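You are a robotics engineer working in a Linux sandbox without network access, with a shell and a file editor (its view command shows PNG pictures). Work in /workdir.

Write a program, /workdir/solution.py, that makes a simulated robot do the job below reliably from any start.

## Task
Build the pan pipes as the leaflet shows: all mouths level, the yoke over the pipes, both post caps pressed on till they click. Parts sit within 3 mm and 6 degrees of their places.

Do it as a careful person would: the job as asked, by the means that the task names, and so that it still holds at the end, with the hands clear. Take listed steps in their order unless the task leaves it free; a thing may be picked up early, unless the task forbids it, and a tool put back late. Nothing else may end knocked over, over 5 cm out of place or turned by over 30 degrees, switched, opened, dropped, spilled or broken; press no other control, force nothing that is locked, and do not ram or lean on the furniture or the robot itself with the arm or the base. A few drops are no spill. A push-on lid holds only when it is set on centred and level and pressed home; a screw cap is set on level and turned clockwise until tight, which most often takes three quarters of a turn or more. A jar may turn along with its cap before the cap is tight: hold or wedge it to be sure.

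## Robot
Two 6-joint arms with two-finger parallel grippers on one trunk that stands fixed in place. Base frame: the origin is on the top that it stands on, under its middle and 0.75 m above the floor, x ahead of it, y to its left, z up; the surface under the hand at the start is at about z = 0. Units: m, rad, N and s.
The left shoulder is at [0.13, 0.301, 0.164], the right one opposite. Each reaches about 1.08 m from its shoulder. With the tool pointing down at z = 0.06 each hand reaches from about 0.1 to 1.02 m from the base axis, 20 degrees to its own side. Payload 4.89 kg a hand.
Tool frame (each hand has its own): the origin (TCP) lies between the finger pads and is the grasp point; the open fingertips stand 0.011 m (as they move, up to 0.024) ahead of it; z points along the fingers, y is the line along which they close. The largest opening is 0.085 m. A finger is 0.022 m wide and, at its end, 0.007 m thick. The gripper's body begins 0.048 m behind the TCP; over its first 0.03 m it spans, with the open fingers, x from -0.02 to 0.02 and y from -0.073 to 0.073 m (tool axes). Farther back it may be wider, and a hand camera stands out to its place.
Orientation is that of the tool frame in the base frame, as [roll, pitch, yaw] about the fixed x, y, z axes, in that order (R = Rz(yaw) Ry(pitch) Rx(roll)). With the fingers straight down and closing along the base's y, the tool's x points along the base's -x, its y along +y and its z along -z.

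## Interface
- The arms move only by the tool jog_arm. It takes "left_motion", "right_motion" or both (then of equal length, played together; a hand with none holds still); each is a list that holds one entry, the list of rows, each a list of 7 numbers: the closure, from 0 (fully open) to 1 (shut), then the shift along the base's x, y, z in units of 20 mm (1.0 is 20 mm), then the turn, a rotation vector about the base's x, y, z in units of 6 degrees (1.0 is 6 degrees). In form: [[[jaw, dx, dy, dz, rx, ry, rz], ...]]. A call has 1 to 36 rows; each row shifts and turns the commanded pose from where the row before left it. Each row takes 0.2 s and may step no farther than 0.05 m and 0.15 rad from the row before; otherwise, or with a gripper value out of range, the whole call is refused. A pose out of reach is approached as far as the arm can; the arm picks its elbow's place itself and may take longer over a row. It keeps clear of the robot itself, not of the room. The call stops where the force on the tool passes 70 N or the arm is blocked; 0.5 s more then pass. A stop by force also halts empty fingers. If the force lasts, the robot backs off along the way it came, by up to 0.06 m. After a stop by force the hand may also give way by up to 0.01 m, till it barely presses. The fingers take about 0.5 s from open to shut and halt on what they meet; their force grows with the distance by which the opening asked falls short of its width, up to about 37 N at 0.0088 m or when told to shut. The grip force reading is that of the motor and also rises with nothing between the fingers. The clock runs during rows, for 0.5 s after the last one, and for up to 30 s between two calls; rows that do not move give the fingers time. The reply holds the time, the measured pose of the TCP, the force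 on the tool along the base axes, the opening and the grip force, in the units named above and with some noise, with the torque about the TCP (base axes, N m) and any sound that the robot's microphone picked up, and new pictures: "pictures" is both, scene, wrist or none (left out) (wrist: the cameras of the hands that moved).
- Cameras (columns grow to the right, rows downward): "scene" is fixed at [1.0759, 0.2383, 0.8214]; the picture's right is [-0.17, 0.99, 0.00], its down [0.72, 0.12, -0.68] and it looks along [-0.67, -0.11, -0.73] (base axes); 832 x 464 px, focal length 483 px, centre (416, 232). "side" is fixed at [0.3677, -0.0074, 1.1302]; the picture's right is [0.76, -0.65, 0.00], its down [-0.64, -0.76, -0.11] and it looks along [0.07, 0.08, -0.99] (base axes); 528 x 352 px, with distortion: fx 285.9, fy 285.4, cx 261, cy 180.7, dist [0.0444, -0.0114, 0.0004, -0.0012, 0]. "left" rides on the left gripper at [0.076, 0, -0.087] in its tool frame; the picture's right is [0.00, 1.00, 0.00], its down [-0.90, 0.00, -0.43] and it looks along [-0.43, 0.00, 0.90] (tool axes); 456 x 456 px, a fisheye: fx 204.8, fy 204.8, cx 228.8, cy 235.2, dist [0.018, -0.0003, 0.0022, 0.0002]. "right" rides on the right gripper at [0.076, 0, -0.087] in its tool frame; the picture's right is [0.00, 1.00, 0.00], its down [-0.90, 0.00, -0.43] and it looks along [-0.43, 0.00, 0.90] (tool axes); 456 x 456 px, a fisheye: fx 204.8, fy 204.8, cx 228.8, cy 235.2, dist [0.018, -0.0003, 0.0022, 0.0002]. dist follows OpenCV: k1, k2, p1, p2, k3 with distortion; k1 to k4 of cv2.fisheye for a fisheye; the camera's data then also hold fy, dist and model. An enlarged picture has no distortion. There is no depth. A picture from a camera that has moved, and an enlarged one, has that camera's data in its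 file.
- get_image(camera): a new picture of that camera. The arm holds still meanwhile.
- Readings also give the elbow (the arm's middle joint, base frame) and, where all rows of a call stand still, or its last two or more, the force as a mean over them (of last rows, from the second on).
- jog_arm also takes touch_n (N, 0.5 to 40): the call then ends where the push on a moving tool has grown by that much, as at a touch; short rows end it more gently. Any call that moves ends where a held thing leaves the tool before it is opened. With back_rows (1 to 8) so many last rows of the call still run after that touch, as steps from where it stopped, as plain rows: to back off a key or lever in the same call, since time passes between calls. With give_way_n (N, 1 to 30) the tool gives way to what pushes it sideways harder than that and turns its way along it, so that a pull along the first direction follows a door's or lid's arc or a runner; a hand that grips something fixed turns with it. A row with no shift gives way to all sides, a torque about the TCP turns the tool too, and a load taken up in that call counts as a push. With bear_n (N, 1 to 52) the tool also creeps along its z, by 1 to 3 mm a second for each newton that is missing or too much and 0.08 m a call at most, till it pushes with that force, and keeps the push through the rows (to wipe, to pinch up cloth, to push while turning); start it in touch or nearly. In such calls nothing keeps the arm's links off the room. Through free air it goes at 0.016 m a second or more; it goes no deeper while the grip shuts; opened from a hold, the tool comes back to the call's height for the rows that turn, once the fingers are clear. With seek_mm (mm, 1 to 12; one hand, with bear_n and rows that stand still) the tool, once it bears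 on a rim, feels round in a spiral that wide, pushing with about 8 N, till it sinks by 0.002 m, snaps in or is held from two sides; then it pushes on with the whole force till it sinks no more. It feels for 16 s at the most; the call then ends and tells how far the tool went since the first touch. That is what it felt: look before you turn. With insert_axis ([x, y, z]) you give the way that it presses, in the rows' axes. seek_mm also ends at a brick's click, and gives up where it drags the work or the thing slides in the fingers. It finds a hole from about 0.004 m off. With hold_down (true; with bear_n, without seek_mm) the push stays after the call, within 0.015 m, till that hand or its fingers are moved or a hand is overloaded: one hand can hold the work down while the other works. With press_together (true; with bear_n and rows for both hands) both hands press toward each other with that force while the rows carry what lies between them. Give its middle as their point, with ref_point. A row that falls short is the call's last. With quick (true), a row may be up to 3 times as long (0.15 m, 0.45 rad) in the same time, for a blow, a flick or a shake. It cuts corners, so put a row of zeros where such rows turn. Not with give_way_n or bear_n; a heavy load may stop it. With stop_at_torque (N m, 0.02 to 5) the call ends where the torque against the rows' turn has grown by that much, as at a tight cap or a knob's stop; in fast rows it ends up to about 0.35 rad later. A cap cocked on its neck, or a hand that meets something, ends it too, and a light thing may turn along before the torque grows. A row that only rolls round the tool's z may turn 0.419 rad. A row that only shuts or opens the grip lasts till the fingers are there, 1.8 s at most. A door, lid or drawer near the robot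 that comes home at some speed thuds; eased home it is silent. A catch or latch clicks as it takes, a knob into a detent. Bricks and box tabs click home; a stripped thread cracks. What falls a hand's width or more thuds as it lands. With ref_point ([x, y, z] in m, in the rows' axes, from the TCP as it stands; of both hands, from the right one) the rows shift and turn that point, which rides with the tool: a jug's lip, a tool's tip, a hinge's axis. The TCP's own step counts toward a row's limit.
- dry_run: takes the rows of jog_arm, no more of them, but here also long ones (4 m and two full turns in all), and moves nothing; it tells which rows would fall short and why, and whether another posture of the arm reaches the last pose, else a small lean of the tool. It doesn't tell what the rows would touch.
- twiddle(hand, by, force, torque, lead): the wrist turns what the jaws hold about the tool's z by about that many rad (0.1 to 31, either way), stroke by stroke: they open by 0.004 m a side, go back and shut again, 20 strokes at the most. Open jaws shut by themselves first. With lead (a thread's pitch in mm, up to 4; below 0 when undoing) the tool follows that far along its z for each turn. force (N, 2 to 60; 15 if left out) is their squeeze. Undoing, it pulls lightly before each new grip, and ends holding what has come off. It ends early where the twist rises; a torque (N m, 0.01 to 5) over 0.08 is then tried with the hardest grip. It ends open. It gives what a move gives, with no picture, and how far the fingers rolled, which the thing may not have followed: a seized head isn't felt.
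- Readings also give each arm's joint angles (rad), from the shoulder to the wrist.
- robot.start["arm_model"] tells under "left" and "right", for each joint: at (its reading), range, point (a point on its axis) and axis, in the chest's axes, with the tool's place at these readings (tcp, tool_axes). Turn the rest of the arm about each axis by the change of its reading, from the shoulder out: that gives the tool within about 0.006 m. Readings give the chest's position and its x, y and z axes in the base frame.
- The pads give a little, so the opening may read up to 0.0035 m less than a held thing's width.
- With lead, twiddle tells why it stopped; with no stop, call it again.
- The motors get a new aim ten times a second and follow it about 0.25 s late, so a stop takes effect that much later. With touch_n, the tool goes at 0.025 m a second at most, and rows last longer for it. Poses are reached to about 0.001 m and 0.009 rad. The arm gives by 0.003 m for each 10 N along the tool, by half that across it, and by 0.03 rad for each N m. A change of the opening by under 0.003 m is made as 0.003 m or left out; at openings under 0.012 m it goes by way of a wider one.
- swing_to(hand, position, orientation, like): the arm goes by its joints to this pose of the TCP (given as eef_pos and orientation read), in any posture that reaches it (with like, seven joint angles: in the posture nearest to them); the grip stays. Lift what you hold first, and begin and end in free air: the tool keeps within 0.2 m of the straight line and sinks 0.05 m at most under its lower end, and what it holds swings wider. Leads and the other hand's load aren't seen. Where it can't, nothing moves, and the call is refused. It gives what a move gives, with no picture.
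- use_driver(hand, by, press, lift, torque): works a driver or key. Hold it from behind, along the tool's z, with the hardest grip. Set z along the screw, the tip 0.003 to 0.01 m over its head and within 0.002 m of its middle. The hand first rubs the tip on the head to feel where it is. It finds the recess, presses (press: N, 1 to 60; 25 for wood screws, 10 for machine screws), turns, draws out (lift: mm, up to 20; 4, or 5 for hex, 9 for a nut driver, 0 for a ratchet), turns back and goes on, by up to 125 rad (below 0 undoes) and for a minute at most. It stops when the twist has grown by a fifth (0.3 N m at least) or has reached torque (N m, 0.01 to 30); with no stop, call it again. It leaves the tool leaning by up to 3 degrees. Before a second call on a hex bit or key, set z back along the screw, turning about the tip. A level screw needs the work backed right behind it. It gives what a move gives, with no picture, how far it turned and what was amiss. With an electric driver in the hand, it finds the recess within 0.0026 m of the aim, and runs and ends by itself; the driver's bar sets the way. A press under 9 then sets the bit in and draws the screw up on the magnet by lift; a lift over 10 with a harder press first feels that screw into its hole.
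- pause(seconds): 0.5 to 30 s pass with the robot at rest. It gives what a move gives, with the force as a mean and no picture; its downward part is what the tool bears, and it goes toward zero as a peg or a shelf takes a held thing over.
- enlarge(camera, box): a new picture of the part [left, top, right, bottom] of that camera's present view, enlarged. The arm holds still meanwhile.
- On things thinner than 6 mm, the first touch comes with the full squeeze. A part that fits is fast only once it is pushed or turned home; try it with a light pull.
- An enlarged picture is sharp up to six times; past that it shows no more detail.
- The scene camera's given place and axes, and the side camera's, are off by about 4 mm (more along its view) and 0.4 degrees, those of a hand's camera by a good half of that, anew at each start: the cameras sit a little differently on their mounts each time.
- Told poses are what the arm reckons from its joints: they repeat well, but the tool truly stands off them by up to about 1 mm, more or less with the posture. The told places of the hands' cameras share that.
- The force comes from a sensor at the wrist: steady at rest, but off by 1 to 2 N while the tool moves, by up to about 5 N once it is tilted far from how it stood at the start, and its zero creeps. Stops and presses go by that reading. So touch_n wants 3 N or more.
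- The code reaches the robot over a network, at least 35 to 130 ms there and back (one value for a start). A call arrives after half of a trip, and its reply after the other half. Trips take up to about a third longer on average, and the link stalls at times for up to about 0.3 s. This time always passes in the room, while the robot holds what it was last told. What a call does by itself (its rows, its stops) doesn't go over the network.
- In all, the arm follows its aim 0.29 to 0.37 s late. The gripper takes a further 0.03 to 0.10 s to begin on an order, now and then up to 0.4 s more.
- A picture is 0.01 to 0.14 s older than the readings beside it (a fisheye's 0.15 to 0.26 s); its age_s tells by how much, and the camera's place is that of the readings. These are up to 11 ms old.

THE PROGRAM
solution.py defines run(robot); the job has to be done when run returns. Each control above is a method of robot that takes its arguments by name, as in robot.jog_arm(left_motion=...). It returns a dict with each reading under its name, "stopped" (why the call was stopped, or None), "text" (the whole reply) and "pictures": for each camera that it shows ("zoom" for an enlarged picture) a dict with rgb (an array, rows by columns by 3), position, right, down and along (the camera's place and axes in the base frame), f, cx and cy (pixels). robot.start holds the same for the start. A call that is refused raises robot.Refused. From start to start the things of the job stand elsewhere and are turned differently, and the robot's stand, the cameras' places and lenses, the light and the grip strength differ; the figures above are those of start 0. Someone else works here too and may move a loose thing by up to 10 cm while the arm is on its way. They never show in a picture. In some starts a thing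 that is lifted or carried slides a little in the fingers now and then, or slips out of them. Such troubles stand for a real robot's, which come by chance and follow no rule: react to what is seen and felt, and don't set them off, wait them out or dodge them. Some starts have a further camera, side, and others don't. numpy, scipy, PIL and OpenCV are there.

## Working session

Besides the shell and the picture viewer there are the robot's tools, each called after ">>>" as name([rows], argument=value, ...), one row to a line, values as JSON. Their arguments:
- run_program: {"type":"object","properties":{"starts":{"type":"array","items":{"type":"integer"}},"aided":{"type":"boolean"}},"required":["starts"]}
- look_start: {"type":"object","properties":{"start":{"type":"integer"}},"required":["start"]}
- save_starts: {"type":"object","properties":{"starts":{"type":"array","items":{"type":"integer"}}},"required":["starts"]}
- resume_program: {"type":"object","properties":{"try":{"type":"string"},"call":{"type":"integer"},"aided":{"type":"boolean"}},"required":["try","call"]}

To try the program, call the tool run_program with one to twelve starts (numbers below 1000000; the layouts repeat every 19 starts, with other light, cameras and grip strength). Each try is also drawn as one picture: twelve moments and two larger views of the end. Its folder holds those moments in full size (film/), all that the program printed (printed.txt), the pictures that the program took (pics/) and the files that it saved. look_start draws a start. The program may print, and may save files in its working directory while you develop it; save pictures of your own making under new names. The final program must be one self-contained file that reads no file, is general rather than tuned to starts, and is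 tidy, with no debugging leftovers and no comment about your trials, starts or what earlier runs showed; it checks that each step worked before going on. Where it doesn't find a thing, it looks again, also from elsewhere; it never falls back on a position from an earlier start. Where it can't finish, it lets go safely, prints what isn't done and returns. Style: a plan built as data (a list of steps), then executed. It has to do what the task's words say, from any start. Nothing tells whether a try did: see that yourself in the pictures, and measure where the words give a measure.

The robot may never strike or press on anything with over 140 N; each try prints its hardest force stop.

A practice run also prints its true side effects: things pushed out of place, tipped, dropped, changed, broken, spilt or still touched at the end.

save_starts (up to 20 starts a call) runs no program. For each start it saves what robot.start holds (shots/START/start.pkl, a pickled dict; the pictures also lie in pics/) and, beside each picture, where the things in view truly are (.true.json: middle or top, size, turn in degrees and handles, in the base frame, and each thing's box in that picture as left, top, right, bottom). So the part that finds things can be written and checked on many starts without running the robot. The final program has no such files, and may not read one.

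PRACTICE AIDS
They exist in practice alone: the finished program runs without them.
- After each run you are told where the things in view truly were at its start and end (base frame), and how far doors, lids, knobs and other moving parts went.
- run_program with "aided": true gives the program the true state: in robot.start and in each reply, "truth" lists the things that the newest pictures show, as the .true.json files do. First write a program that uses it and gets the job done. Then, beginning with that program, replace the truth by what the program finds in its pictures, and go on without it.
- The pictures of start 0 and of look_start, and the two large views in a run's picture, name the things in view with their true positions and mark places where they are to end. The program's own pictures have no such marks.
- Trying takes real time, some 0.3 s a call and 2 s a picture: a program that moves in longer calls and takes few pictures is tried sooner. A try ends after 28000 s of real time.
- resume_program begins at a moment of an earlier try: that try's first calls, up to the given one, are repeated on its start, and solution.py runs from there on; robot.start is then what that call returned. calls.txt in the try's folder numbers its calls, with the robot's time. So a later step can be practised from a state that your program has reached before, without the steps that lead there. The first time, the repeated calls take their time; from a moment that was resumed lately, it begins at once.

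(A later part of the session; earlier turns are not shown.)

```bash
cd /workdir && cat src/c_arm.py src/e_parts.py
```

```text
# ---------------------------------------------------------------- arms

class Trouble(Exception):
    """A step did not work out."""


def tool_axes(heading, tilt=0.0):
    """Fingers down, the camera on the heading's side; a tilt swings the fingers toward that side."""
    return turn(UP * heading) @ np.diag([1.0, -1.0, -1.0]) @ turn([0, tilt, 0])


def heading_of(axes):
    return np.arctan2(axes[0, 1], -axes[1, 1]) % (2 * np.pi)


def clipped(v, most):
    return v * min(1.0, most / max(np.linalg.norm(v), 1e-12))


class Arm:
    """One arm with its gripper and camera; it keeps track of the commanded pose."""

    MOUNT = Pose(CAMERA_PLACE, turn([0, -CAMERA_PITCH, 0]) @ turn(UP * np.pi / 2))
    JOINTS = [0, 1, 3, 4, 5, 6]

    def __init__(self, robot, side, readings):
        self.robot, self.side, self.readings = robot, side, readings
        self.lens = Lens()
        self.fisheye = robot.start["pictures"][side]
        self.aim, self.jaw, self.holding, self.clicks = self.pose, 0.0, False, 0
        model = robot.start["arm_model"][side]
        chest = Pose(readings["chest position"], np.array(readings["chest axes"]).T)
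        self.rest = np.array(model["at"])[self.JOINTS]
        self.limits = np.array(model["range"])[self.JOINTS]
        self.points = chest(np.array(model["point"])[self.JOINTS])
        self.axes = unit(np.array(model["axis"])[self.JOINTS] @ chest.R.T)
        self.tool = chest * Pose(model["tcp"], Rotation.from_matrix(np.array(model["tool_axes"]).T).as_matrix())
        self.base = self.points[0] * [1, 1, 0]

    # -- readings

    def read(self, name):
        return np.array(self.readings[f"{self.side}_{name}"])

    @property
    def pose(self):
        return Pose(self.read("eef_pos"), Rotation.from_euler("xyz", self.read("orientation")).as_matrix())

    @property
    def width(self):
        return float(self.read("grip_width"))

    # -- kinematics

    def chain(self, angles):
        """The tool's pose, and a point and the axis of each joint."""
        moved, points, axes = Pose(), [], []
        for point, axis, angle in zip(self.points, self.axes, angles - self.rest):
            points.append(moved(point))
            axes.append(moved.R @ axis)
            spin = turn(axis * angle)
            moved = moved * Pose(point - spin @ point, spin)
        return moved * self.tool, np.array(points), np.array(axes)

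    def solve(self, goal):
        """Joint angles for the pose in the present posture, or None where there are none."""
        angles = self.rest.copy()
        for waypoint in self.route(self.tool, goal, 0.1, 0.4, sweep=True) + [goal] * 6:
            tool, points, axes = self.chain(angles)
            miss = np.r_[waypoint.p - tool.p, turn_of(waypoint.R @ tool.R.T)]
            slope = np.r_[np.cross(axes, tool.p - points).T, axes.T]
            angles += clipped(np.linalg.solve(slope.T @ slope + 1e-5 * np.eye(6), slope.T @ miss), 0.9)
        inside = (angles > self.limits[:, 0] + 0.1) & (angles < self.limits[:, 1] - 0.1)
        return angles if np.linalg.norm(miss) < 1e-3 and inside.all() and angles[2] > 0.3 else None

    def links(self, angles):
        """Points along the middle of the forearm and the wrist."""
        joints = self.chain(angles)[1][2:]
        return np.vstack([np.linspace(a, b, 12) for a, b in zip(joints, joints[1:])])

    def route(self, start, goal, step, swing, sweep=False):
        """Evenly spaced poses up to the goal: on a straight line, or sweeping round the arm's base."""
        headings = heading_of(start.R), heading_of(goal.R)
        leans = [turn(-UP * h) @ pose.R for h, pose in zip(headings, (start, goal))]
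        lean = turn_of(leans[1] @ leans[0].T)
        a, b = (complex(*(pose.p - self.base)[:2]) for pose in (start, goal))
        arc = np.angle(b / a)
        length = np.linalg.norm(goal.p - start.p)
        if sweep:
            length = np.linalg.norm([arc * max(abs(a), abs(b)), abs(b) - abs(a), goal.p[2] - start.p[2]])
        angle = np.hypot(headings[1] - headings[0], np.linalg.norm(lean))
        count = int(max(1, np.ceil(length / step), np.ceil(angle / swing)))
        poses = []
        for t in np.arange(1, count + 1) / count:
            p = start.p + t * (goal.p - start.p)
            if sweep:
                c = (abs(a) + t * (abs(b) - abs(a))) * np.exp(1j * (np.angle(a) + t * arc))
                p[:2] = self.base[:2] + [c.real, c.imag]
            poses.append(Pose(p, turn(UP * (headings[0] + t * (headings[1] - headings[0]))) @ turn(t * lean) @ leans[0]))
        return poses

    def rows(self, poses):
        return [[float(v) for v in (self.jaw, *((b.p - a.p) / 0.02), *(turn_of(b.R @ a.R.T) / np.radians(6)))]
                for a, b in zip([self.aim] + poses, poses)]

    # -- motion

    def follow(self, poses, **options):
        """Runs through the poses, one a row; returns the last reply."""
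        for first in range(0, len(poses), 36):
            part = poses[first:first + 36]
            reply = self.robot.jog_arm(**{f"{self.side}_motion": [self.rows(part)]}, **options)
            self.readings.update(reply)
            self.clicks += any(sound in str(reply.get("heard")) for sound in ("snap", "click"))
            if reply.get("heard"): print("   HEARD", reply["heard"], reply["time"], self.pose.p * 1000)  # dev
            now = self.pose
            if reply["stopped"] or "bear_n" in options:
                nearest = min(part, key=lambda q: np.linalg.norm(q.p - now.p) + np.linalg.norm(turn_of(q.R @ now.R.T)))
                self.aim = Pose(now.p, nearest.R)
            else:
                self.aim = part[-1]
            # The arm rests within a small band round its command; what lies beyond is the command's own drift.
            self.aim = Pose(now.p + clipped(self.aim.p - now.p, 0.0012),
                            turn(clipped(turn_of(self.aim.R @ now.R.T), 0.008)) @ now.R)
            if self.holding and self.width < 0.010:
                self.holding = False
                print("   SLIP", reply["time"], self.pose.p * 1000, reply["stopped"])  # dev
                raise Trouble("the part slipped out of the fingers")
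            if reply["stopped"]:
                break
        return reply

    def path(self, goals, step=0.035, sweep=False):
        poses = [self.aim]
        for goal in goals:
            poses += self.route(poses[-1], goal, step, 0.13, sweep)
        return poses[1:]

    def move(self, *goals, step=0.035, sweep=False, **options):
        """Moves through free air and comes to rest."""
        for _ in range(3):
            reply = self.follow(self.path(goals, step, sweep) + [goals[-1]] * 4, **options)
            if reply["stopped"]:
                break
            if np.linalg.norm(self.pose.p - goals[-1].p) < 0.002:
                return
            print("   again", (self.pose.p - goals[-1].p) * 1000)  # dev
            goals = goals[-1:]
        raise Trouble(f"the {self.side} hand fell short: {reply['stopped'] or 'out of reach'}")

    def travel(self, goal, height):
        """Rises to the height, sweeps over to the goal and comes down on it."""
        self.move(*self.arch(goal, height), sweep=True)

    def arch(self, goal, height):
        return [Pose([*pose.p[:2], max(height, pose.p[2])], pose.R) for pose in (self.aim, goal)] + [goal]

    def set_opening(self, width):
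        self.jaw = float(np.clip(1 - width / OPENING, 0, 1))
        self.holding = self.holding and width == 0
        self.follow([self.aim] * 3)

    def objection(self, *goals):
        """Why the arm could not go through the goals from here, or None."""
        poses = [self.aim]
        for goal in goals:
            poses += self.route(poses[-1], goal, 0.15, 0.6, True)
        reply = self.robot.dry_run(**{f"{self.side}_motion": [self.rows(poses[1:])]})
        return reply.get(f"{self.side} hand would fall short")

    # -- camera

    def look(self):
        return View(self.robot.get_image(camera=self.side)["pictures"][self.side], self.lens)

    def zoom(self, points, margin=0.008):
        """An enlarged picture that holds the points."""
        camera = self.pose * self.MOUNT
        whole = View({**self.fisheye, "position": camera.p, "right": camera.R[:, 0],
                      "down": camera.R[:, 1], "along": camera.R[:, 2]}, self.lens)
        u = whole.project((np.atleast_2d(points)[:, None] + ring(margin, n=8)).reshape(-1, 3))
        low = np.clip(np.floor(u.min(0)), 0, whole.size - 16)
        high = np.clip(np.ceil(u.max(0)), low + 16, whole.size)
        reply = self.robot.enlarge(camera=self.side, box=[int(v) for v in (*low, *high)])
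        return View(reply["pictures"]["zoom"], self.lens)

    def camera_over(self, point, height, heading):
        """The tool pose that puts the camera straight over the point, the TCP at the height."""
        axes = tool_axes(heading)
        return Pose([*(np.array(point)[:2] - (axes @ CAMERA_PLACE)[:2]), height], axes)


# ---------------------------------------------------------------- the parts' shapes

def block(low, high, spacing=0.005):
    """Points that fill a box."""
    axes = [np.linspace(a, b, 2 + int(abs(b - a) / spacing)) for a, b in zip(low, high)]
    return np.stack(np.meshgrid(*axes), -1).reshape(-1, 3)


def column(radius, low, high, centre=(0, 0, 0)):
    return lathe([(radius, z) for z in np.linspace(low, high, 2 + int((high - low) / 0.005))], centre, 12)


def frame_body():
    steps = [block((x - PITCH / 2, -STEP_HALF, 0), (x + PITCH / 2, STEP_HALF, z)) for x, _, z in RIMS]
    posts = [column(POST_RADIUS, 0, PIN_TOP, (x, 0, 0)) for x in (-POST_X, POST_X)]
    return np.vstack([block((*-FRAME_HALF, 0), (*FRAME_HALF, FRAME_PLATE)), *steps, *posts])


def over_steps(points, eye):
    """Which points of the frame no higher step hides from the eye (frame axes)."""
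    rays = points[:, None] + np.linspace(0.002, 0.12, 60)[:, None] * unit(eye - points)[:, None]
    step = np.round(rays[..., 0] / PITCH).astype(int) + 4
    inside = (step >= 0) & (step < 9) & (abs(rays[..., 1]) < STEP_HALF + 0.001)
    return ~(inside & (rays[..., 2] < RIMS[np.clip(step, 0, 8), 2] + 0.001)).any(1)


def hole_outlines(view, pose, layer, middle, radius, depth):
    """What shows of a hole's bottom: the parts of its upper and lower edge that lie within the other."""
    eye, ends = pose.inverse()(view.camera.p), (middle, middle - UP * depth)
    edges = [loop(view, pose, layer, ring(radius, end), hole=True) for end in ends]
    return [edge.only(np.linalg.norm(at_height(eye, edge.points, other[2]) - other, axis=1) < radius - 0.0003)
            for edge, other in zip(edges, ends[::-1])]


def socket_outline(view, frame, index):
    rim = loop(view, frame, "light", ring(SOCKET_RADIUS, RIMS[index]), hole=True)
    return rim.only(over_steps(rim.points, frame.inverse()(view.camera.p)))


def pin_outline(view, frame, end, yoked):
    profile = [(PIN_RADIUS, SHOULDER + 0.001 + yoked * 0.004), (PIN_RADIUS, PIN_TOP - 0.0007), (PIN_RADIUS - 0.0007, PIN_TOP)]
    return silhouette(view, frame, "gold", lathe(profile, (end * POST_X, 0, 0), 24), 0.0005)


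def mouth_outline(view, pose, middle=(0, 0, 0)):
    return loop(view, pose, "light", ring(BORE_RADIUS, middle), hole=True)


class Part:
    """A part of the kit, with its place in the frame's axes and its pose while it is not fitted there.

    WIDTH is what the fingers close on, GAPE how far they open, BITE how far down they take it.
    """

    def __init__(self, name, height, place):
        self.name, self.height, self.foot, self.place = name, height, -UP * height, Pose(place)
        self.pose, self.fitted = None, False

    def grasp(self, floor, heading, tilt, aside):
        """The tool pose that takes the part so far aside of the fingertips' middle, away from the camera."""
        axes, tip = tool_axes(heading, tilt), self.pose.p - UP * self.BITE
        tip[2] = max(tip[2], floor + 0.002 + (0.011 - aside) * np.sin(tilt))
        return Pose(tip - axes @ (-aside, 0, FINGERTIP), axes)

    def headings(self):
        return np.radians(np.arange(15, 350, 7.5))


class Pipe(Part):
    WIDTH, GAPE, BITE = 2 * PIPE_RADIUS, 0.038, 0.036
    DOUBT_IN_HAND = [0.003, 0.003, 0.003, 0.03, 0.03, 0]
    SINKS, SWINGS = (0, 0.006, 0.012, 0.018, -0.006), (0, 0.05, -0.05, 0.1, -0.1)

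    def __init__(self, index):
        super().__init__(f"{NOTES[index]} pipe", LENGTHS[index], (SOCKET_X[index], 0, MOUTH_LEVEL))
        self.body = column(PIPE_RADIUS, -self.height, 0)

    def spot(self, arm, reach):
        view = arm.zoom(self.pose.p, reach + 0.01)
        seen = spot_mouth(view, self.pose.p, reach)
        if seen is None or abs(seen[2] - self.pose.p[2]) > 0.004:
            return None
        return Pose(at_height(view.camera.p, seen, self.pose.p[2]))

    def look_in_hand(self, arm, pose):
        top, bottom = arm.zoom(pose.p, 0.018), arm.zoom(pose([self.foot, self.foot + UP * 0.03]), 0.025)
        tube = lathe([(PIPE_RADIUS - 0.001, -self.height), (PIPE_RADIUS, 0.001 - self.height), (PIPE_RADIUS, 0)])

        def outlines(pose):
            side = silhouette(bottom, pose, "gold", tube)
            return [mouth_outline(top, pose), side.only(side.points[:, 2] < 0.04 - self.height)]

        return outlines


class Yoke(Part):
    WIDTH, GAPE, BITE = 2 * YOKE_HALF[1], 0.046, 0.018
    DOUBT_IN_HAND = [0.004, 0.001, 0.002, 0.001, 0.004, 0.01]
    SINKS, SWINGS = (0, 0.005), (0, 0.05, -0.05, 0.1, -0.1)

    def __init__(self):
        super().__init__("yoke", YOKE_THICK, (0, 0, SHOULDER + YOKE_THICK))
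        self.body = block((*-YOKE_HALF, -YOKE_THICK), (*YOKE_HALF, 0))

    def headings(self):
        return (self.pose.yaw + np.array([0, np.pi])) % (2 * np.pi)

    def outlines(self, view, pose):
        layer = "light red"
        holes = [(x, YOKE_HOLE) for x in SOCKET_X] + [(x, PIN_HOLE) for x in (-POST_X, POST_X)]
        return [silhouette(view, pose, layer, YOKE_CORNERS, 0.003)] + [
            edge for x, radius in holes for edge in hole_outlines(view, pose, layer, np.array([x, 0, 0]), radius, YOKE_THICK)]

    def look(self, arm, pose, margin):
        """Outlines of the half that lies on the camera's side."""
        end = np.sign(pose.R[:, 0] @ arm.pose.R[:, 0])
        view = arm.zoom(pose([(end * 0.035, 0, 0), (end * YOKE_HALF[0], 0, 0)]), margin)
        return lambda pose: [edge.only(end * edge.points[:, 0] > 0.02) for edge in self.outlines(view, pose)]

    def spot(self, arm, reach):
        outlines = self.look(arm, self.pose, 0.025)
        pose, share = fit_pose(self.pose, outlines, [0.005, 0.005, 0.003, 0, 0.01, 0.03], (0.006, 0.004, 0.002, 0.001, 0.0007))
        print("  yoke", pose.p * 1000, np.degrees(pose.yaw), np.degrees(pose.lean), round(share, 2))  # dev
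        return pose if share > 0.4 else None

    def look_in_hand(self, arm, pose):
        return self.look(arm, pose, 0.025)


class Cap(Part):
    WIDTH, GAPE, BITE = 2 * CAP_RADIUS, 0.032, 0.0125
    DOUBT_IN_HAND = [0.003, 0.003, 0.0002, 0, 0, 0]
    SINKS, SWINGS = (0, 0.004), (0,)
    SHAPE = lathe([(CAP_RADIUS, -CAP_HEIGHT), (CAP_RADIUS, -0.0055), (0.0077, -0.0035), (0.0069, -0.0019),
                   (0.0057, -0.0008), (0.004, -0.0003), (0.001, 0)])

    def __init__(self, end):
        super().__init__("post cap", CAP_HEIGHT, (end * POST_X, 0, SHOULDER + YOKE_THICK + CAP_HEIGHT))
        self.body, self.clicked = column(CAP_RADIUS, -CAP_HEIGHT, 0), False

    def spot(self, arm, reach):
        view, middle = arm.zoom(self.pose.p, reach + 0.02), self.pose.p - UP * CAP_HEIGHT / 2
        grid = Grid(Pose(middle), (reach + 0.017,) * 2, 0.001)
        spots = grid.spots(np.minimum(grid.stack([view], "gold", middle[2])[0], 0.25), 0.006, 0.017, 0.06)
        for _, place in sorted(spots, key=lambda spot: -spot[0])[:3]:
            pose, share = fit_pose(Pose(place + UP * self.pose.p[2]), lambda p: [silhouette(view, p, "gold", self.SHAPE)],
                                   [0.004, 0.004, 0, 0, 0, 0], snug=0.0007)
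            print("  cap", pose.p * 1000, round(share, 2))  # dev
            if share > 0.5:
                return pose
        return None

    def look_in_hand(self, arm, pose):
        view = arm.zoom(pose([(0, 0, 0), self.foot]), 0.018)

        def outlines(pose):
            edge = silhouette(view, pose, "gold", self.SHAPE, 0.001)
            return [edge.only(abs((pose(edge.points) - pose.p) @ arm.pose.R[:, 1]) < 0.0065)]

        return outlines


def spot_mouth(view, guess, reach):
    """Where the view shows a pipe's mouth near the guess; None if it doesn't."""
    places = Grid(Pose(guess), (reach, reach), 0.001).points.reshape(-1, 3) + UP * guess[2]
    scores = mouth_score([view], places, 0.0045)
    pose, share = fit_pose(Pose(places[scores.argmax()]), lambda pose: [mouth_outline(view, pose)],
                           [0.006, 0.006, 0.006, 0, 0, 0])
    print("  spot", (at_height(view.camera.p, pose.p, guess[2]) - guess) * 1000, round((pose.p - guess)[2] * 1000, 1), round(scores.max(), 2), round(share, 2))  # dev
    return pose.p if scores.max() > 0.15 and share > 0.6 else None


def tool_for(grip, top, heading, yaw=None):
    """The tool pose that holds a part upright with its top there; grip is the part's pose in tool axes."""
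    spin = heading - heading_of(grip.R.T)
    if yaw is not None:
        spin = yaw + np.pi * np.round((spin - yaw) / np.pi)
    return Pose.flat(top, spin) * grip.inverse()


def hand_boxes(gape):
    """Boxes (low, high) round the hand, in tool axes, for fingers that stand so far apart."""
    half = gape / 2
    fingers = [((-0.011, s * half, -0.016), (0.011, s * (half + 0.008), 0.023)) for s in (-1, 1)]
    links = [((-0.014, s * half, -0.048), (0.014, s * (half + 0.030), -0.014)) for s in (-1, 1)]
    rest = [((-0.02, -0.066, -0.085), (0.02, 0.066, -0.04)), ((-0.04, -0.04, -0.24), (0.04, 0.04, -0.07)),
            ((-0.054, -0.025, -0.118), (0.097, 0.025, -0.08))]
    return [(np.minimum(a, b), np.maximum(a, b)) for a, b in fingers + links + rest]


def clearance(tool, gape, obstacles):
    """How near the hand comes to the obstacles' points, up to 0.03 m."""
    points = tool.inverse()(obstacles)
    points = points[(abs(points - (0.02, 0, -0.11)) < (0.11, 0.1, 0.17)).all(1)]
    return min(np.linalg.norm(np.maximum(np.maximum(low - points, points - high), 0), axis=1).min(initial=0.03)
               for low, high in hand_boxes(gape))
```

```bash
cd /workdir && cat src/f_job.py src/g_run.py
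```

```text
# ---------------------------------------------------------------- the job

SAFE_HEIGHT = 0.26
TWIST = 0.06 * np.array([1, 2, 1, 0, -1, -2, -1, 0])
TILTS = np.radians([0, 15, 22, 30, 38, 45])
ENDS = (-1, 1)


class Job:
    """What is known of the room, and the steps that build the pan pipes."""

    def __init__(self, robot):
        self.robot, readings = robot, dict(robot.start)
        self.arms = [Arm(robot, side, readings) for side in ("left", "right")]
        self.arm, self.board, self.frame, self.held, self.grip = self.arms[0], None, None, None, None
        self.pipes, self.yoke, self.caps = [Pipe(i) for i in range(len(NOTES))], Yoke(), {end: Cap(end) for end in ENDS}
        self.parts = [*self.pipes, self.yoke, *self.caps.values()]
        self.stands, self.surveys = np.zeros((0, 3)), 0

    def home(self, part):
        return self.frame * part.place

    def obstacles(self, but=None):
        poses = {part: self.home(part) if part.fitted else part.pose for part in self.parts if part is not but}
        return np.vstack([self.stands, self.frame(frame_body())]
                         + [pose(part.body) for part, pose in poses.items() if pose is not None])

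    def cruise(self):
        """The height at which the hand, and what it holds, passes over everything."""
        hang = 0 if self.held is None else self.arm.pose.p[2] - self.carried()(self.held.foot)[2]
        return max(SAFE_HEIGHT, MOUTH_LEVEL + 0.015 + hang)

    # -- getting to know the room

    def locate_board(self):
        views = [View(picture, Lens()) for picture in self.robot.start["pictures"].values()]
        self.board = find_board(views)
        for arm in self.arms:
            if self.board is None:
                arm.travel(Pose((0.42, 0.7 * arm.base[1], 0.37), tool_axes(np.pi)), 0.37)
                views.append(arm.look())
                self.board = find_board(views[-2:])
        if self.board is None:
            raise Trouble("the board with the kit is not to be seen")
        self.arm, idle = sorted(self.arms, key=lambda arm: np.linalg.norm(arm.base - self.board.p))
        idle.travel(Pose(idle.base + (0.2, 0.5 * np.sign(idle.base[1]), 0.33), tool_axes(np.pi)), 0.33)

    def survey(self):
        """Pictures of the whole board from a zigzag of stations, which are other ones each time."""
        shift, height = 0.05 * np.sin(2 * self.surveys), max(0.28, self.cruise())
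        stations = [self.board((x + shift, 0, 0)) + (0.075 * ((k + self.surveys) % 2), 0, 0)
                    for k, x in enumerate(np.linspace(-0.36, 0.36, 7))]
        if np.linalg.norm(stations[0] - self.arm.pose.p) > np.linalg.norm(stations[-1] - self.arm.pose.p):
            stations.reverse()
        self.surveys, views = self.surveys + 1, []
        for station in stations:
            self.arm.travel(self.arm.camera_over(station, height, np.pi), height)
            views.append(self.arm.look())
        keep(f"survey{self.surveys}", views)  # dev
        return views

    def place_frame(self, views):
        frame = find_frame(views, self.board, any(part.fitted for part in self.parts), self.frame and self.frame.yaw)
        if frame is None:
            raise Trouble("the frame is not to be seen")
        self.frame = frame

    def locate_kit(self):
        """Finds the frame and the parts that are not fitted yet."""
        views = self.survey()
        if not self.arm.lens.calibrated:
            balance(views, self.board)
            self.place_frame(views)
            mouth = find_pipes(views, self.board, self.frame, LENGTHS)[0]
            if mouth is None:
                raise Trouble("the longest pipe is not to be seen")
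            self.calibrate(mouth, floor_at(self.board, mouth) + LENGTHS[0])
            self.board = fit_board(views, self.board)
            print("board", self.board.p * 1000, np.degrees(self.board.yaw))  # dev
        self.place_frame(views)
        if self.held is None:
            self.place_parts(views)
        self.measure_frame()

    def place_parts(self, views):
        loose = [part for part in self.parts if not part.fitted]
        pipes, caps = ([part for part in loose if isinstance(part, kind)] for kind in (Pipe, Cap))
        for part in loose:
            part.pose = None
        holder = block((-HOLDER_HALF, -HOLDER_HALF, 0), (HOLDER_HALF, HOLDER_HALF, HOLDER_TOP))
        sleeper = block((-0.006, -0.02, -YOKE_REST), (0.006, 0.02, -YOKE_THICK))
        stands = [self.stands]
        for pipe, mouth in zip(pipes, pipes and find_pipes(views, self.board, self.frame, [p.height for p in pipes])):
            if mouth is not None:
                pipe.pose = Pose([*mouth[:2], floor_at(self.board, mouth) + pipe.height])
                stands.append(Pose.flat(mouth * [1, 1, 0], self.board.yaw)(holder))
        if self.yoke in loose:
            self.yoke.pose = find_yoke(views, self.board, self.frame)
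            if self.yoke.pose is not None:
                stands += [self.yoke.pose(sleeper + (x, 0, 0)) for x in (-0.08, 0.08)]
        self.stands = np.vstack(stands)
        for cap, top in zip(caps, find_caps(views, self.board, self.obstacles())):
            cap.pose = Pose(top)

    def calibrate(self, mouth, height):
        """Learns how the camera sits on the hand, by looking at one pipe's mouth from many sides."""
        arm, lens = self.arm, self.arm.lens
        mouth, sights = np.array([*mouth[:2], height]), []

        def solve():
            def misses(x):
                lens.error = x[:6]
                spread = [(view.project([*x[6:], height]) - pixel) / view.focal * np.linalg.norm(view.told.p - mouth)
                          for view, pixel in sights]
                return np.r_[np.concatenate(spread) / 0.0003, x[:3] / 0.004, x[3:6] / 0.005]

            fit = least_squares(misses, np.r_[lens.error, mouth[:2]], x_scale=0.001, loss="soft_l1", f_scale=2.0)
            mouth[:2] = fit.x[6:]
            return np.abs(misses(fit.x)[:-6]) * 0.0003

        for heading, rise, ahead, aside in ((180, 0.06, 0.04, 0), (180, 0.16, 0.07, 0.06), (90, 0.16, 0, -0.06),
                                            (90, 0.05, 0.08, 0), (180, 0.05, 0, -0.04), (270, 0.17, 0.08, -0.06),
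                                            (270, 0.16, 0, 0.05), (270, 0.05, 0.08, 0.04), (270, 0.05, 0, 0)):
            axes = tool_axes(np.radians(heading))
            goal = Pose(mouth + UP * rise - axes @ (ahead, aside, 0), axes)
            if arm.solve(goal) is None or arm.objection(*arm.arch(goal, height + 0.05)):
                continue
            arm.travel(goal, height + 0.05)
            view = arm.zoom(mouth, 0.03)
            seen = spot_mouth(view, mouth, 0.02)
            if seen is not None:
                sights.append((view, view.project(seen)))
                misses = solve()
        keep("calib", [v for v, _ in sights])  # dev
        if sights: print("calib", len(sights), lens.error * 1000, misses * 1000, mouth * 1000)  # dev
        if len(sights) < 6 or np.median(misses) > 0.0005:
            lens.error = np.zeros(6)
            raise Trouble("the camera could not be calibrated")
        lens.calibrated = True

    def frame_outlines(self, view, frame, sockets, ends):
        """The edges of these sockets and pins, or of the pipes' mouths where the sockets are filled."""
        return [pin_outline(view, frame, end, self.yoke.fitted) for end in ends if not self.caps[end].fitted] + [
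            mouth_outline(view, frame, self.pipes[i].place.p) if self.pipes[i].fitted else socket_outline(view, frame, i)
            for i in sockets]

    def measure_frame(self):
        arm, height, views = self.arm, self.cruise(), []
        heading = self.frame.yaw % (2 * np.pi)
        for end, aside in ((-1, 0.04), (-1, -0.04), (1, -0.04), (1, 0.04)):
            arm.travel(arm.camera_over(self.frame((0.07 * end, aside, 0)), height, heading), height)
            points = [(end * POST_X, 0, PIN_TOP), RIMS[4 + 4 * end], RIMS[4 + end]]
            views.append((end, arm.zoom(self.frame(points), 0.016)))

        def outlines(sockets):
            return lambda frame: [edge for end, view in views
                                  for edge in self.frame_outlines(view, frame, [4 + end * i for i in sockets], [end])]

        keep(f"frame{self.surveys}", [v for _, v in views])  # dev
        frame, _ = fit_pose(self.frame, outlines([]), [0.01, 0.01, 0, 0, 0, 0.05], (0.007, 0.005, 0.003, 0.002, 0.001))
        frame, share = fit_pose(frame, outlines([1, 2, 3, 4]), [0.002, 0.002, 0, 0, 0, 0.01], (0.001, 0.0007))
        print("frame", frame.p * 1000, np.degrees(frame.yaw), round(share, 2))  # dev
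        if share < 0.5:
            raise Trouble("the frame could not be measured")
        self.frame = frame

    def sight_frame(self, sockets, ends):
        """Corrects the frame's place by how these sockets and pins show from where the hand is."""
        view = self.arm.zoom(self.frame([*RIMS[sockets], *[(end * POST_X, 0, PIN_TOP) for end in ends]]), 0.016)
        frame, share = fit_pose(self.frame, lambda f: self.frame_outlines(view, f, sockets, ends),
                                [0.002, 0.002, 0, 0, 0, 0], (0.0012, 0.0009, 0.0007))
        print("  frame", (frame.p - self.frame.p) * 1000, round(share, 2))  # dev
        if share < 0.35:
            raise Trouble("the frame is not where it was")
        self.frame = frame

    # -- taking and carrying

    def grasps(self, part, headings, tilts):
        """The tool poses that take the part and touch nothing else, each with its cost."""
        obstacles, floor = self.obstacles(part), floor_at(self.board, part.pose.p)
        floors = [floor]
        if floor < BOARD_TOP:
            # Beside the board, the fingers either keep clear of its edge or stay just above it.
            rims = [rectangle(BOARD_HALF - inset, BOARD_TOP, 0.003) for inset in np.arange(0, 0.05, 0.003)]
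            obstacles = np.vstack([obstacles, self.board(np.vstack([rectangle(BOARD_HALF, 0.004, 0.003), *rims]))])
            floors.append(BOARD_TOP - 0.001)
        obstacles = obstacles[np.linalg.norm((obstacles - part.pose.p)[:, :2], axis=1) < 0.25]
        for level, heading, tilt in itertools.product(floors, headings, tilts):
            asides = (0, 0.003, -0.003, 0.006, -0.006) if not tilt else (0.005, 0.007, 0.009) if level == floor else (0.009,)
            for rank, aside in enumerate(asides):
                tool = part.grasp(level, heading, tilt, aside)
                room = clearance(tool, part.GAPE, obstacles if level == floor else obstacles[obstacles[:, 2] > BOARD_TOP + 0.001])
                if room > 0.0005:
                    yield 2 * (level > floor) + 0.5 * (tilt > 0) + tilt + 0.05 * rank + 0.001 / room, heading, tilt, tool
                if room > 0.01:
                    break

    def attainable(self, tool, obstacles, height):
        """Whether the arm gets to the pose by way of the height, its wrist clear of the obstacles."""
        angles = self.arm.solve(tool)
        return (angles is not None and obstacles.query(self.arm.links(angles))[0].min() > WRIST_RADIUS
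                and not self.arm.objection(*self.arm.arch(tool, height)))

    def choose_grasp(self, part, wanted):
        """The roomiest and most upright grasp, near the wanted heading, that the arm can get to."""
        obstacles, options = cKDTree(self.obstacles(part)), self.grasps(part, part.headings(), TILTS)
        for cost, heading, tilt, tool in sorted(options, key=lambda o: o[0] + 0.1 * abs(wrap(o[1] - wanted))):
            if self.attainable(tool, obstacles, SAFE_HEIGHT):
                print(" grasp", part.name, round(np.degrees(heading)), round(np.degrees(tilt)), round(cost, 2), None)  # dev
                return heading, tilt, tool
        raise Trouble(f"the {part.name} is out of reach")

    def take(self, part, wanted):
        """Gets the part into the fingers, from where it lies or from its place on the frame."""
        arm = self.arm
        if self.held is part:
            return
        if part.fitted:
            part.pose, part.fitted = self.home(part), False
        if part.pose is None:
            raise Trouble(f"the {part.name} is not to be seen")
        heading, tilt, goal = self.choose_grasp(part, wanted)

        def spot(reach):
            seen = part.spot(arm, reach)
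            if seen is None:
                raise Trouble(f"the {part.name} is not where it was")
            moved, part.pose = np.linalg.norm(seen.p - part.pose.p), seen
            return moved

        arm.jaw = 1 - part.GAPE / OPENING
        arm.travel(goal.shifted(UP * (part.BITE + 0.02)), SAFE_HEIGHT)
        spot(0.02)
        options = list(self.grasps(part, [min(part.headings(), key=lambda h: abs(wrap(h - heading)))], [tilt]))
        if not options:
            raise Trouble(f"there is no room to take the {part.name}")
        goal = min(options, key=lambda option: option[0])[-1]
        arm.move(goal.shifted(UP * (part.BITE + 0.004)))
        arm.move(goal, touch_n=8)
        if spot(0.005) > 0.003:
            raise Trouble(f"the {part.name} has moved")
        arm.set_opening(0)
        print(" width", arm.width, arm.read("grip_force"), arm.read("contact_force"))  # dev
        if abs(arm.width - part.WIDTH) > 0.004:
            raise Trouble(f"the {part.name} is not in the fingers")
        arm.holding, self.held, self.grip = True, part, arm.pose.inverse() * part.pose

    def carried(self):
        return self.arm.pose * self.grip

    def measure_held(self):
        """Finds how the part sits in the fingers; it may have sunk or swung there."""
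        arm, part, expected = self.arm, self.held, self.carried()
        outlines, best = part.look_in_hand(arm, expected), (0.0, None)
        for sink, swing in itertools.product(part.SINKS, part.SWINGS):
            start = arm.pose * Pose(R=turn([0, swing, 0])) * self.grip
            fitted, share = fit_pose(start.shifted(-UP * sink), outlines, part.DOUBT_IN_HAND, (0.005, 0.003, 0.002, 0.001, 0.0007))
            best = max(best, (share, fitted), key=lambda result: result[0])
            if share > 0.72:
                break
        share, fitted = best
        fitted = fitted or expected  # dev
        change = expected.inverse() * fitted  # dev
        self.count = getattr(self, "count", 0) + 1  # dev
        pickle.dump(({id(o.view): o.view.picture for o in outlines(fitted)}, fitted.p, fitted.R, arm.lens.error, arm.lens.gain, part.name), open(f"held{self.count}.pkl", "wb"))  # dev
        print(" held", self.count, change.p * 1000, turn_of(change.R) * 1000, (change(part.foot) - part.foot) * 1000, round(share, 2), arm.width, sink, swing)  # dev
        if share < 0.45:
            raise Trouble(f"the {part.name} can't be made out in the fingers")
        self.grip = arm.pose.inverse() * fitted

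    def release(self, pose, opening, rise):
        self.held.pose, self.held = pose, None
        self.arm.set_opening(opening)
        self.arm.move(self.arm.aim.shifted(UP * rise))

    def release_home(self, opening, rise):
        """Lets go of the part at its place, and looks whether it stays there."""
        part = self.held
        part.fitted = True
        self.release(self.home(part), opening, rise)
        seen = part.spot(self.arm, 0.008)
        if seen is None or np.linalg.norm(seen.p - part.pose.p) > 0.003:
            raise Trouble(f"the {part.name} does not sit in its place")

    def line_up(self, top, heading, yaw=None):
        """Brings the carried part's top to the place, making up for the arm's own small miss."""
        arm = self.arm
        arm.move(tool_for(self.grip, top, heading, yaw))
        for _ in range(2):
            miss = (top + self.held.foot - self.carried()(self.held.foot)) * [1, 1, 0]
            print(" miss", miss * 1000)  # dev
            if np.linalg.norm(miss) < 0.0006:
                break
            arm.move(arm.aim.shifted(miss))

    def lower(self, height):
        """Lets the carried part down till its top is at the height, stirring it where it catches."""
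        arm = self.arm
        line = arm.aim
        for radius in (0, 0.001, 0.0015, 0.002):
            if radius:
                start = Pose([*line.p[:2], arm.aim.p[2]], line.R)
                reply = arm.follow([start.shifted(d) for d in np.tile(ring(radius, n=6), (2, 1))] + [start],
                                   bear_n=3, insert_axis=[0, 0, -1])
                print(" stir", self.carried().p * 1000, reply["stopped"], arm.read("contact_force"))  # dev
            if self.carried().p[2] > height + 0.0015:
                reply = arm.follow(arm.path([arm.aim.shifted(UP * (height - 0.001 - self.carried().p[2]))], 0.003), touch_n=3)
                print(" lower", self.carried().p * 1000, str(reply["stopped"])[:20], arm.read("contact_force"), arm.read("wrist_torque") * 100)  # dev
            if self.carried().p[2] < height + 0.0015:
                return True
        return False

    def twist_in(self, height):
        """Bears on the carried pipe and twists it to and fro while it sinks; True if its mouth gets to the height."""
        arm, axes, before = self.arm, self.arm.aim.R, np.inf
        while height + 0.0015 < self.carried().p[2] < before - 0.004:
            before = self.carried().p[2]
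            reply = arm.follow([Pose(arm.aim.p, turn(UP * a) @ axes) for a in np.tile(TWIST, 3)], bear_n=4, insert_axis=[0, 0, -1])
            print(" after", self.carried()(self.held.foot) * 1000, round((self.carried().p[2] - height) * 1000, 1), reply["stopped"], arm.read("contact_force"))  # dev
        return self.carried().p[2] < height + 0.0025

    def set_down(self):
        """Stands the carried part on the nearest roomy place of the board, carrying it as low as may be."""
        arm, part, points = self.arm, self.held, self.obstacles(self.held)
        obstacles, heading = cKDTree(points), heading_of(arm.pose.R)
        places = Grid(self.board, BOARD_HALF - 0.03, 0.02).points.reshape(-1, 3)
        places = places[np.linalg.norm(places - arm.base, axis=1) > 0.29]
        cramp = np.maximum(0.05 - cKDTree(points[:, :2]).query(places[:, :2])[0], 0)
        for place in places[np.argsort(np.linalg.norm(places - arm.pose.p, axis=1) + 20 * cramp)]:
            top = place + UP * (BOARD_TOP + part.height)
            goal = tool_for(self.grip, top, heading)
            if clearance(goal, part.GAPE, points) > 0.01 and self.attainable(goal, obstacles, self.cruise()):
                break
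        else:
            raise Trouble(f"there is no free place for the {part.name}")
        for height in (*np.arange(goal.p[2] + 0.02, self.cruise(), 0.03), self.cruise()):
            way = arm.arch(goal, height)
            poses = arm.route(*way[:2], 0.015, 0.1, sweep=True)
            if not arm.objection(*way) and all(
                    clearance(pose, part.WIDTH, points) > 0.008
                    and obstacles.query((pose * self.grip)(part.body))[0].min() > 0.008 for pose in poses):
                break
        print(" set down", top * 1000, height)  # dev
        arm.travel(goal.shifted(UP * 0.012), height)
        arm.follow(arm.path([goal.shifted(-UP * 0.003)], 0.002), touch_n=4)
        print(" down", self.carried().p * 1000, arm.read("contact_force"))  # dev
        self.release(Pose([*self.carried().p[:2], top[2]]), part.GAPE, 0.04)

    # -- building

    def fit_pipe(self, index):
        arm, pipe, heading = self.arm, self.pipes[index], self.frame.yaw % (2 * np.pi)
        self.take(pipe, heading)
        height = self.cruise()
        arm.travel(tool_for(self.grip, self.home(pipe).p + UP * (pipe.height + 0.015), heading), height)
        self.measure_held()
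        for _ in range(3):
            home = self.home(pipe).p
            arm.move(tool_for(self.grip, [*home[:2], self.carried().p[2]], heading),
                     tool_for(self.grip, home + UP * (SOCKET_DEPTH + 0.02), heading), step=0.02)
            self.measure_held()
            self.sight_frame(list(range(index + 1, 9))[:3], [1] * (index > 5))
            self.line_up(self.home(pipe).p + UP * (SOCKET_DEPTH + 0.002), heading)
            if self.twist_in(MOUTH_LEVEL):
                return self.release_home(0.03, 0.055)
        raise Trouble(f"the {pipe.name} did not go in")

    def fit_yoke(self):
        arm, yoke, yaw = self.arm, self.yoke, self.frame.yaw
        self.take(yoke, yaw)
        heading = min((yaw + np.array([0, np.pi])) % (2 * np.pi), key=lambda h: abs(h - heading_of(arm.pose.R)))
        over_pipes = self.frame((0, 0, MOUTH_LEVEL + YOKE_THICK + 0.003))
        arm.move(arm.aim.shifted(UP * 0.04))
        self.measure_held()
        arm.travel(tool_for(self.grip, over_pipes + UP * 0.012, heading, yaw), SAFE_HEIGHT)
        self.measure_held()
        self.line_up(over_pipes, heading, yaw)
        if not self.lower(yoke.place.p[2]):
            raise Trouble("the yoke did not go over the pipes")
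        self.release_home(yoke.GAPE, 0.07)

    def outward(self, end):
        return (self.frame.yaw + (end < 0) * np.pi) % (2 * np.pi)

    def fit_cap(self, end):
        arm, cap, heading = self.arm, self.caps[end], self.outward(end)
        self.take(cap, heading)
        if self.grip.lean < np.pi - 0.1:
            self.set_down()
            self.take(cap, heading)
        over_pin = PIN_TOP + CAP_HEIGHT + 0.002
        for _ in range(3):
            arm.travel(tool_for(self.grip, [*self.home(cap).p[:2], over_pin + 0.02], heading), arm.aim.p[2] if _ else SAFE_HEIGHT)
            self.measure_held()
            self.sight_frame([], [end])
            self.line_up([*self.home(cap).p[:2], over_pin], heading)
            if self.lower(cap.place.p[2] + 0.004):
                clicks = arm.clicks
                arm.follow([arm.aim] * 8, bear_n=8)
                print(" seated", (self.carried().p - self.home(cap).p) * 1000, arm.read("contact_force"))  # dev
                cap.clicked = arm.clicks > clicks
                return self.release_home(cap.GAPE, 0.03)
            # The cap stands on the pin's top, which tells how high it sits in the fingers.
            self.grip = arm.pose.inverse() * self.carried().shifted(UP * (PIN_TOP - self.carried()(cap.foot)[2]))
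        raise Trouble("the cap did not go onto its post")

    def press_cap(self, end):
        """Presses on the cap with the shut fingertips, ever harder, till it clicks."""
        arm, cap, clicks = self.arm, self.caps[end], self.arm.clicks
        if cap.clicked:
            return
        above = Pose(self.home(cap).p + UP * (FINGERTIP + 0.03), tool_axes(self.outward(end)))
        arm.jaw = 1.0
        arm.travel(above, SAFE_HEIGHT)
        arm.move(above.shifted(-UP * 0.022))
        for force in (10, 25, 38, 52):
            arm.follow([arm.aim] * 8, bear_n=force)
            print(" press", force, (arm.pose.p - UP * FINGERTIP - self.home(cap).p) * 1000, arm.read("contact_force"))  # dev
            cap.clicked = arm.clicks > clicks
            if cap.clicked:
                break
        arm.move(arm.aim.shifted(UP * 0.03))
        if not cap.clicked:
            raise Trouble("the cap did not click")

    def withdraw(self):
        """Lifts the empty hand well clear of the work."""
        arm = self.arm
        arm.move(Pose([*arm.aim.p[:2], max(arm.aim.p[2], SAFE_HEIGHT + 0.06)], arm.aim.R))
        arm.set_opening(OPENING)

    # -- when a step fails

    def recover(self):
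        """Backs out upward and looks the whole board over again."""
        arm = self.arm
        if not arm.holding:
            self.held = None
            arm.set_opening(max(arm.width, 0.03))
        arm.move(Pose([*arm.aim.p[:2], max(arm.aim.p[2], self.cruise())], arm.aim.R))
        if self.held is None:
            arm.jaw = 0.0
        if self.arm.lens.calibrated:
            self.locate_kit()

    def let_go(self):
        if self.arm.holding:
            self.set_down()
        self.withdraw()


# ---------------------------------------------------------------- the plan

ATTEMPTS = 5

PLAN = [
    ("find the board", Job.locate_board),
    ("find the frame and the parts", Job.locate_kit),
    *[(f"set in the {note} pipe", Job.fit_pipe, index) for index, note in enumerate(NOTES)],
    ("lay the yoke over the pipes", Job.fit_yoke),
    ("put on the first cap", Job.fit_cap, -1),
    ("press the first cap till it clicks", Job.press_cap, -1),
    ("put on the second cap", Job.fit_cap, 1),
    ("press the second cap till it clicks", Job.press_cap, 1),
    ("lift the hand clear", Job.withdraw),
]


def perform(job, name, action, *arguments):
    """Carries out one step, looking round anew after each failure; tells whether it worked."""
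    for attempt in range(ATTEMPTS):
        try:
            if attempt:
                job.recover()
            action(job, *arguments)
            return True
        except (Trouble, job.robot.Refused) as trouble:
            print(f"Trying to {name}: {trouble}.")
    return False


def run(robot):
    job = Job(robot)
    for number, step in enumerate(PLAN):
        if not perform(job, *step):
            try:
                job.let_go()
            except (Trouble, robot.Refused) as trouble:
                print(f"Letting go: {trouble}.")
            print("Not done:", "; ".join(name for name, *_ in PLAN[number:]))
            return
    print("The pan pipes are built.")
```

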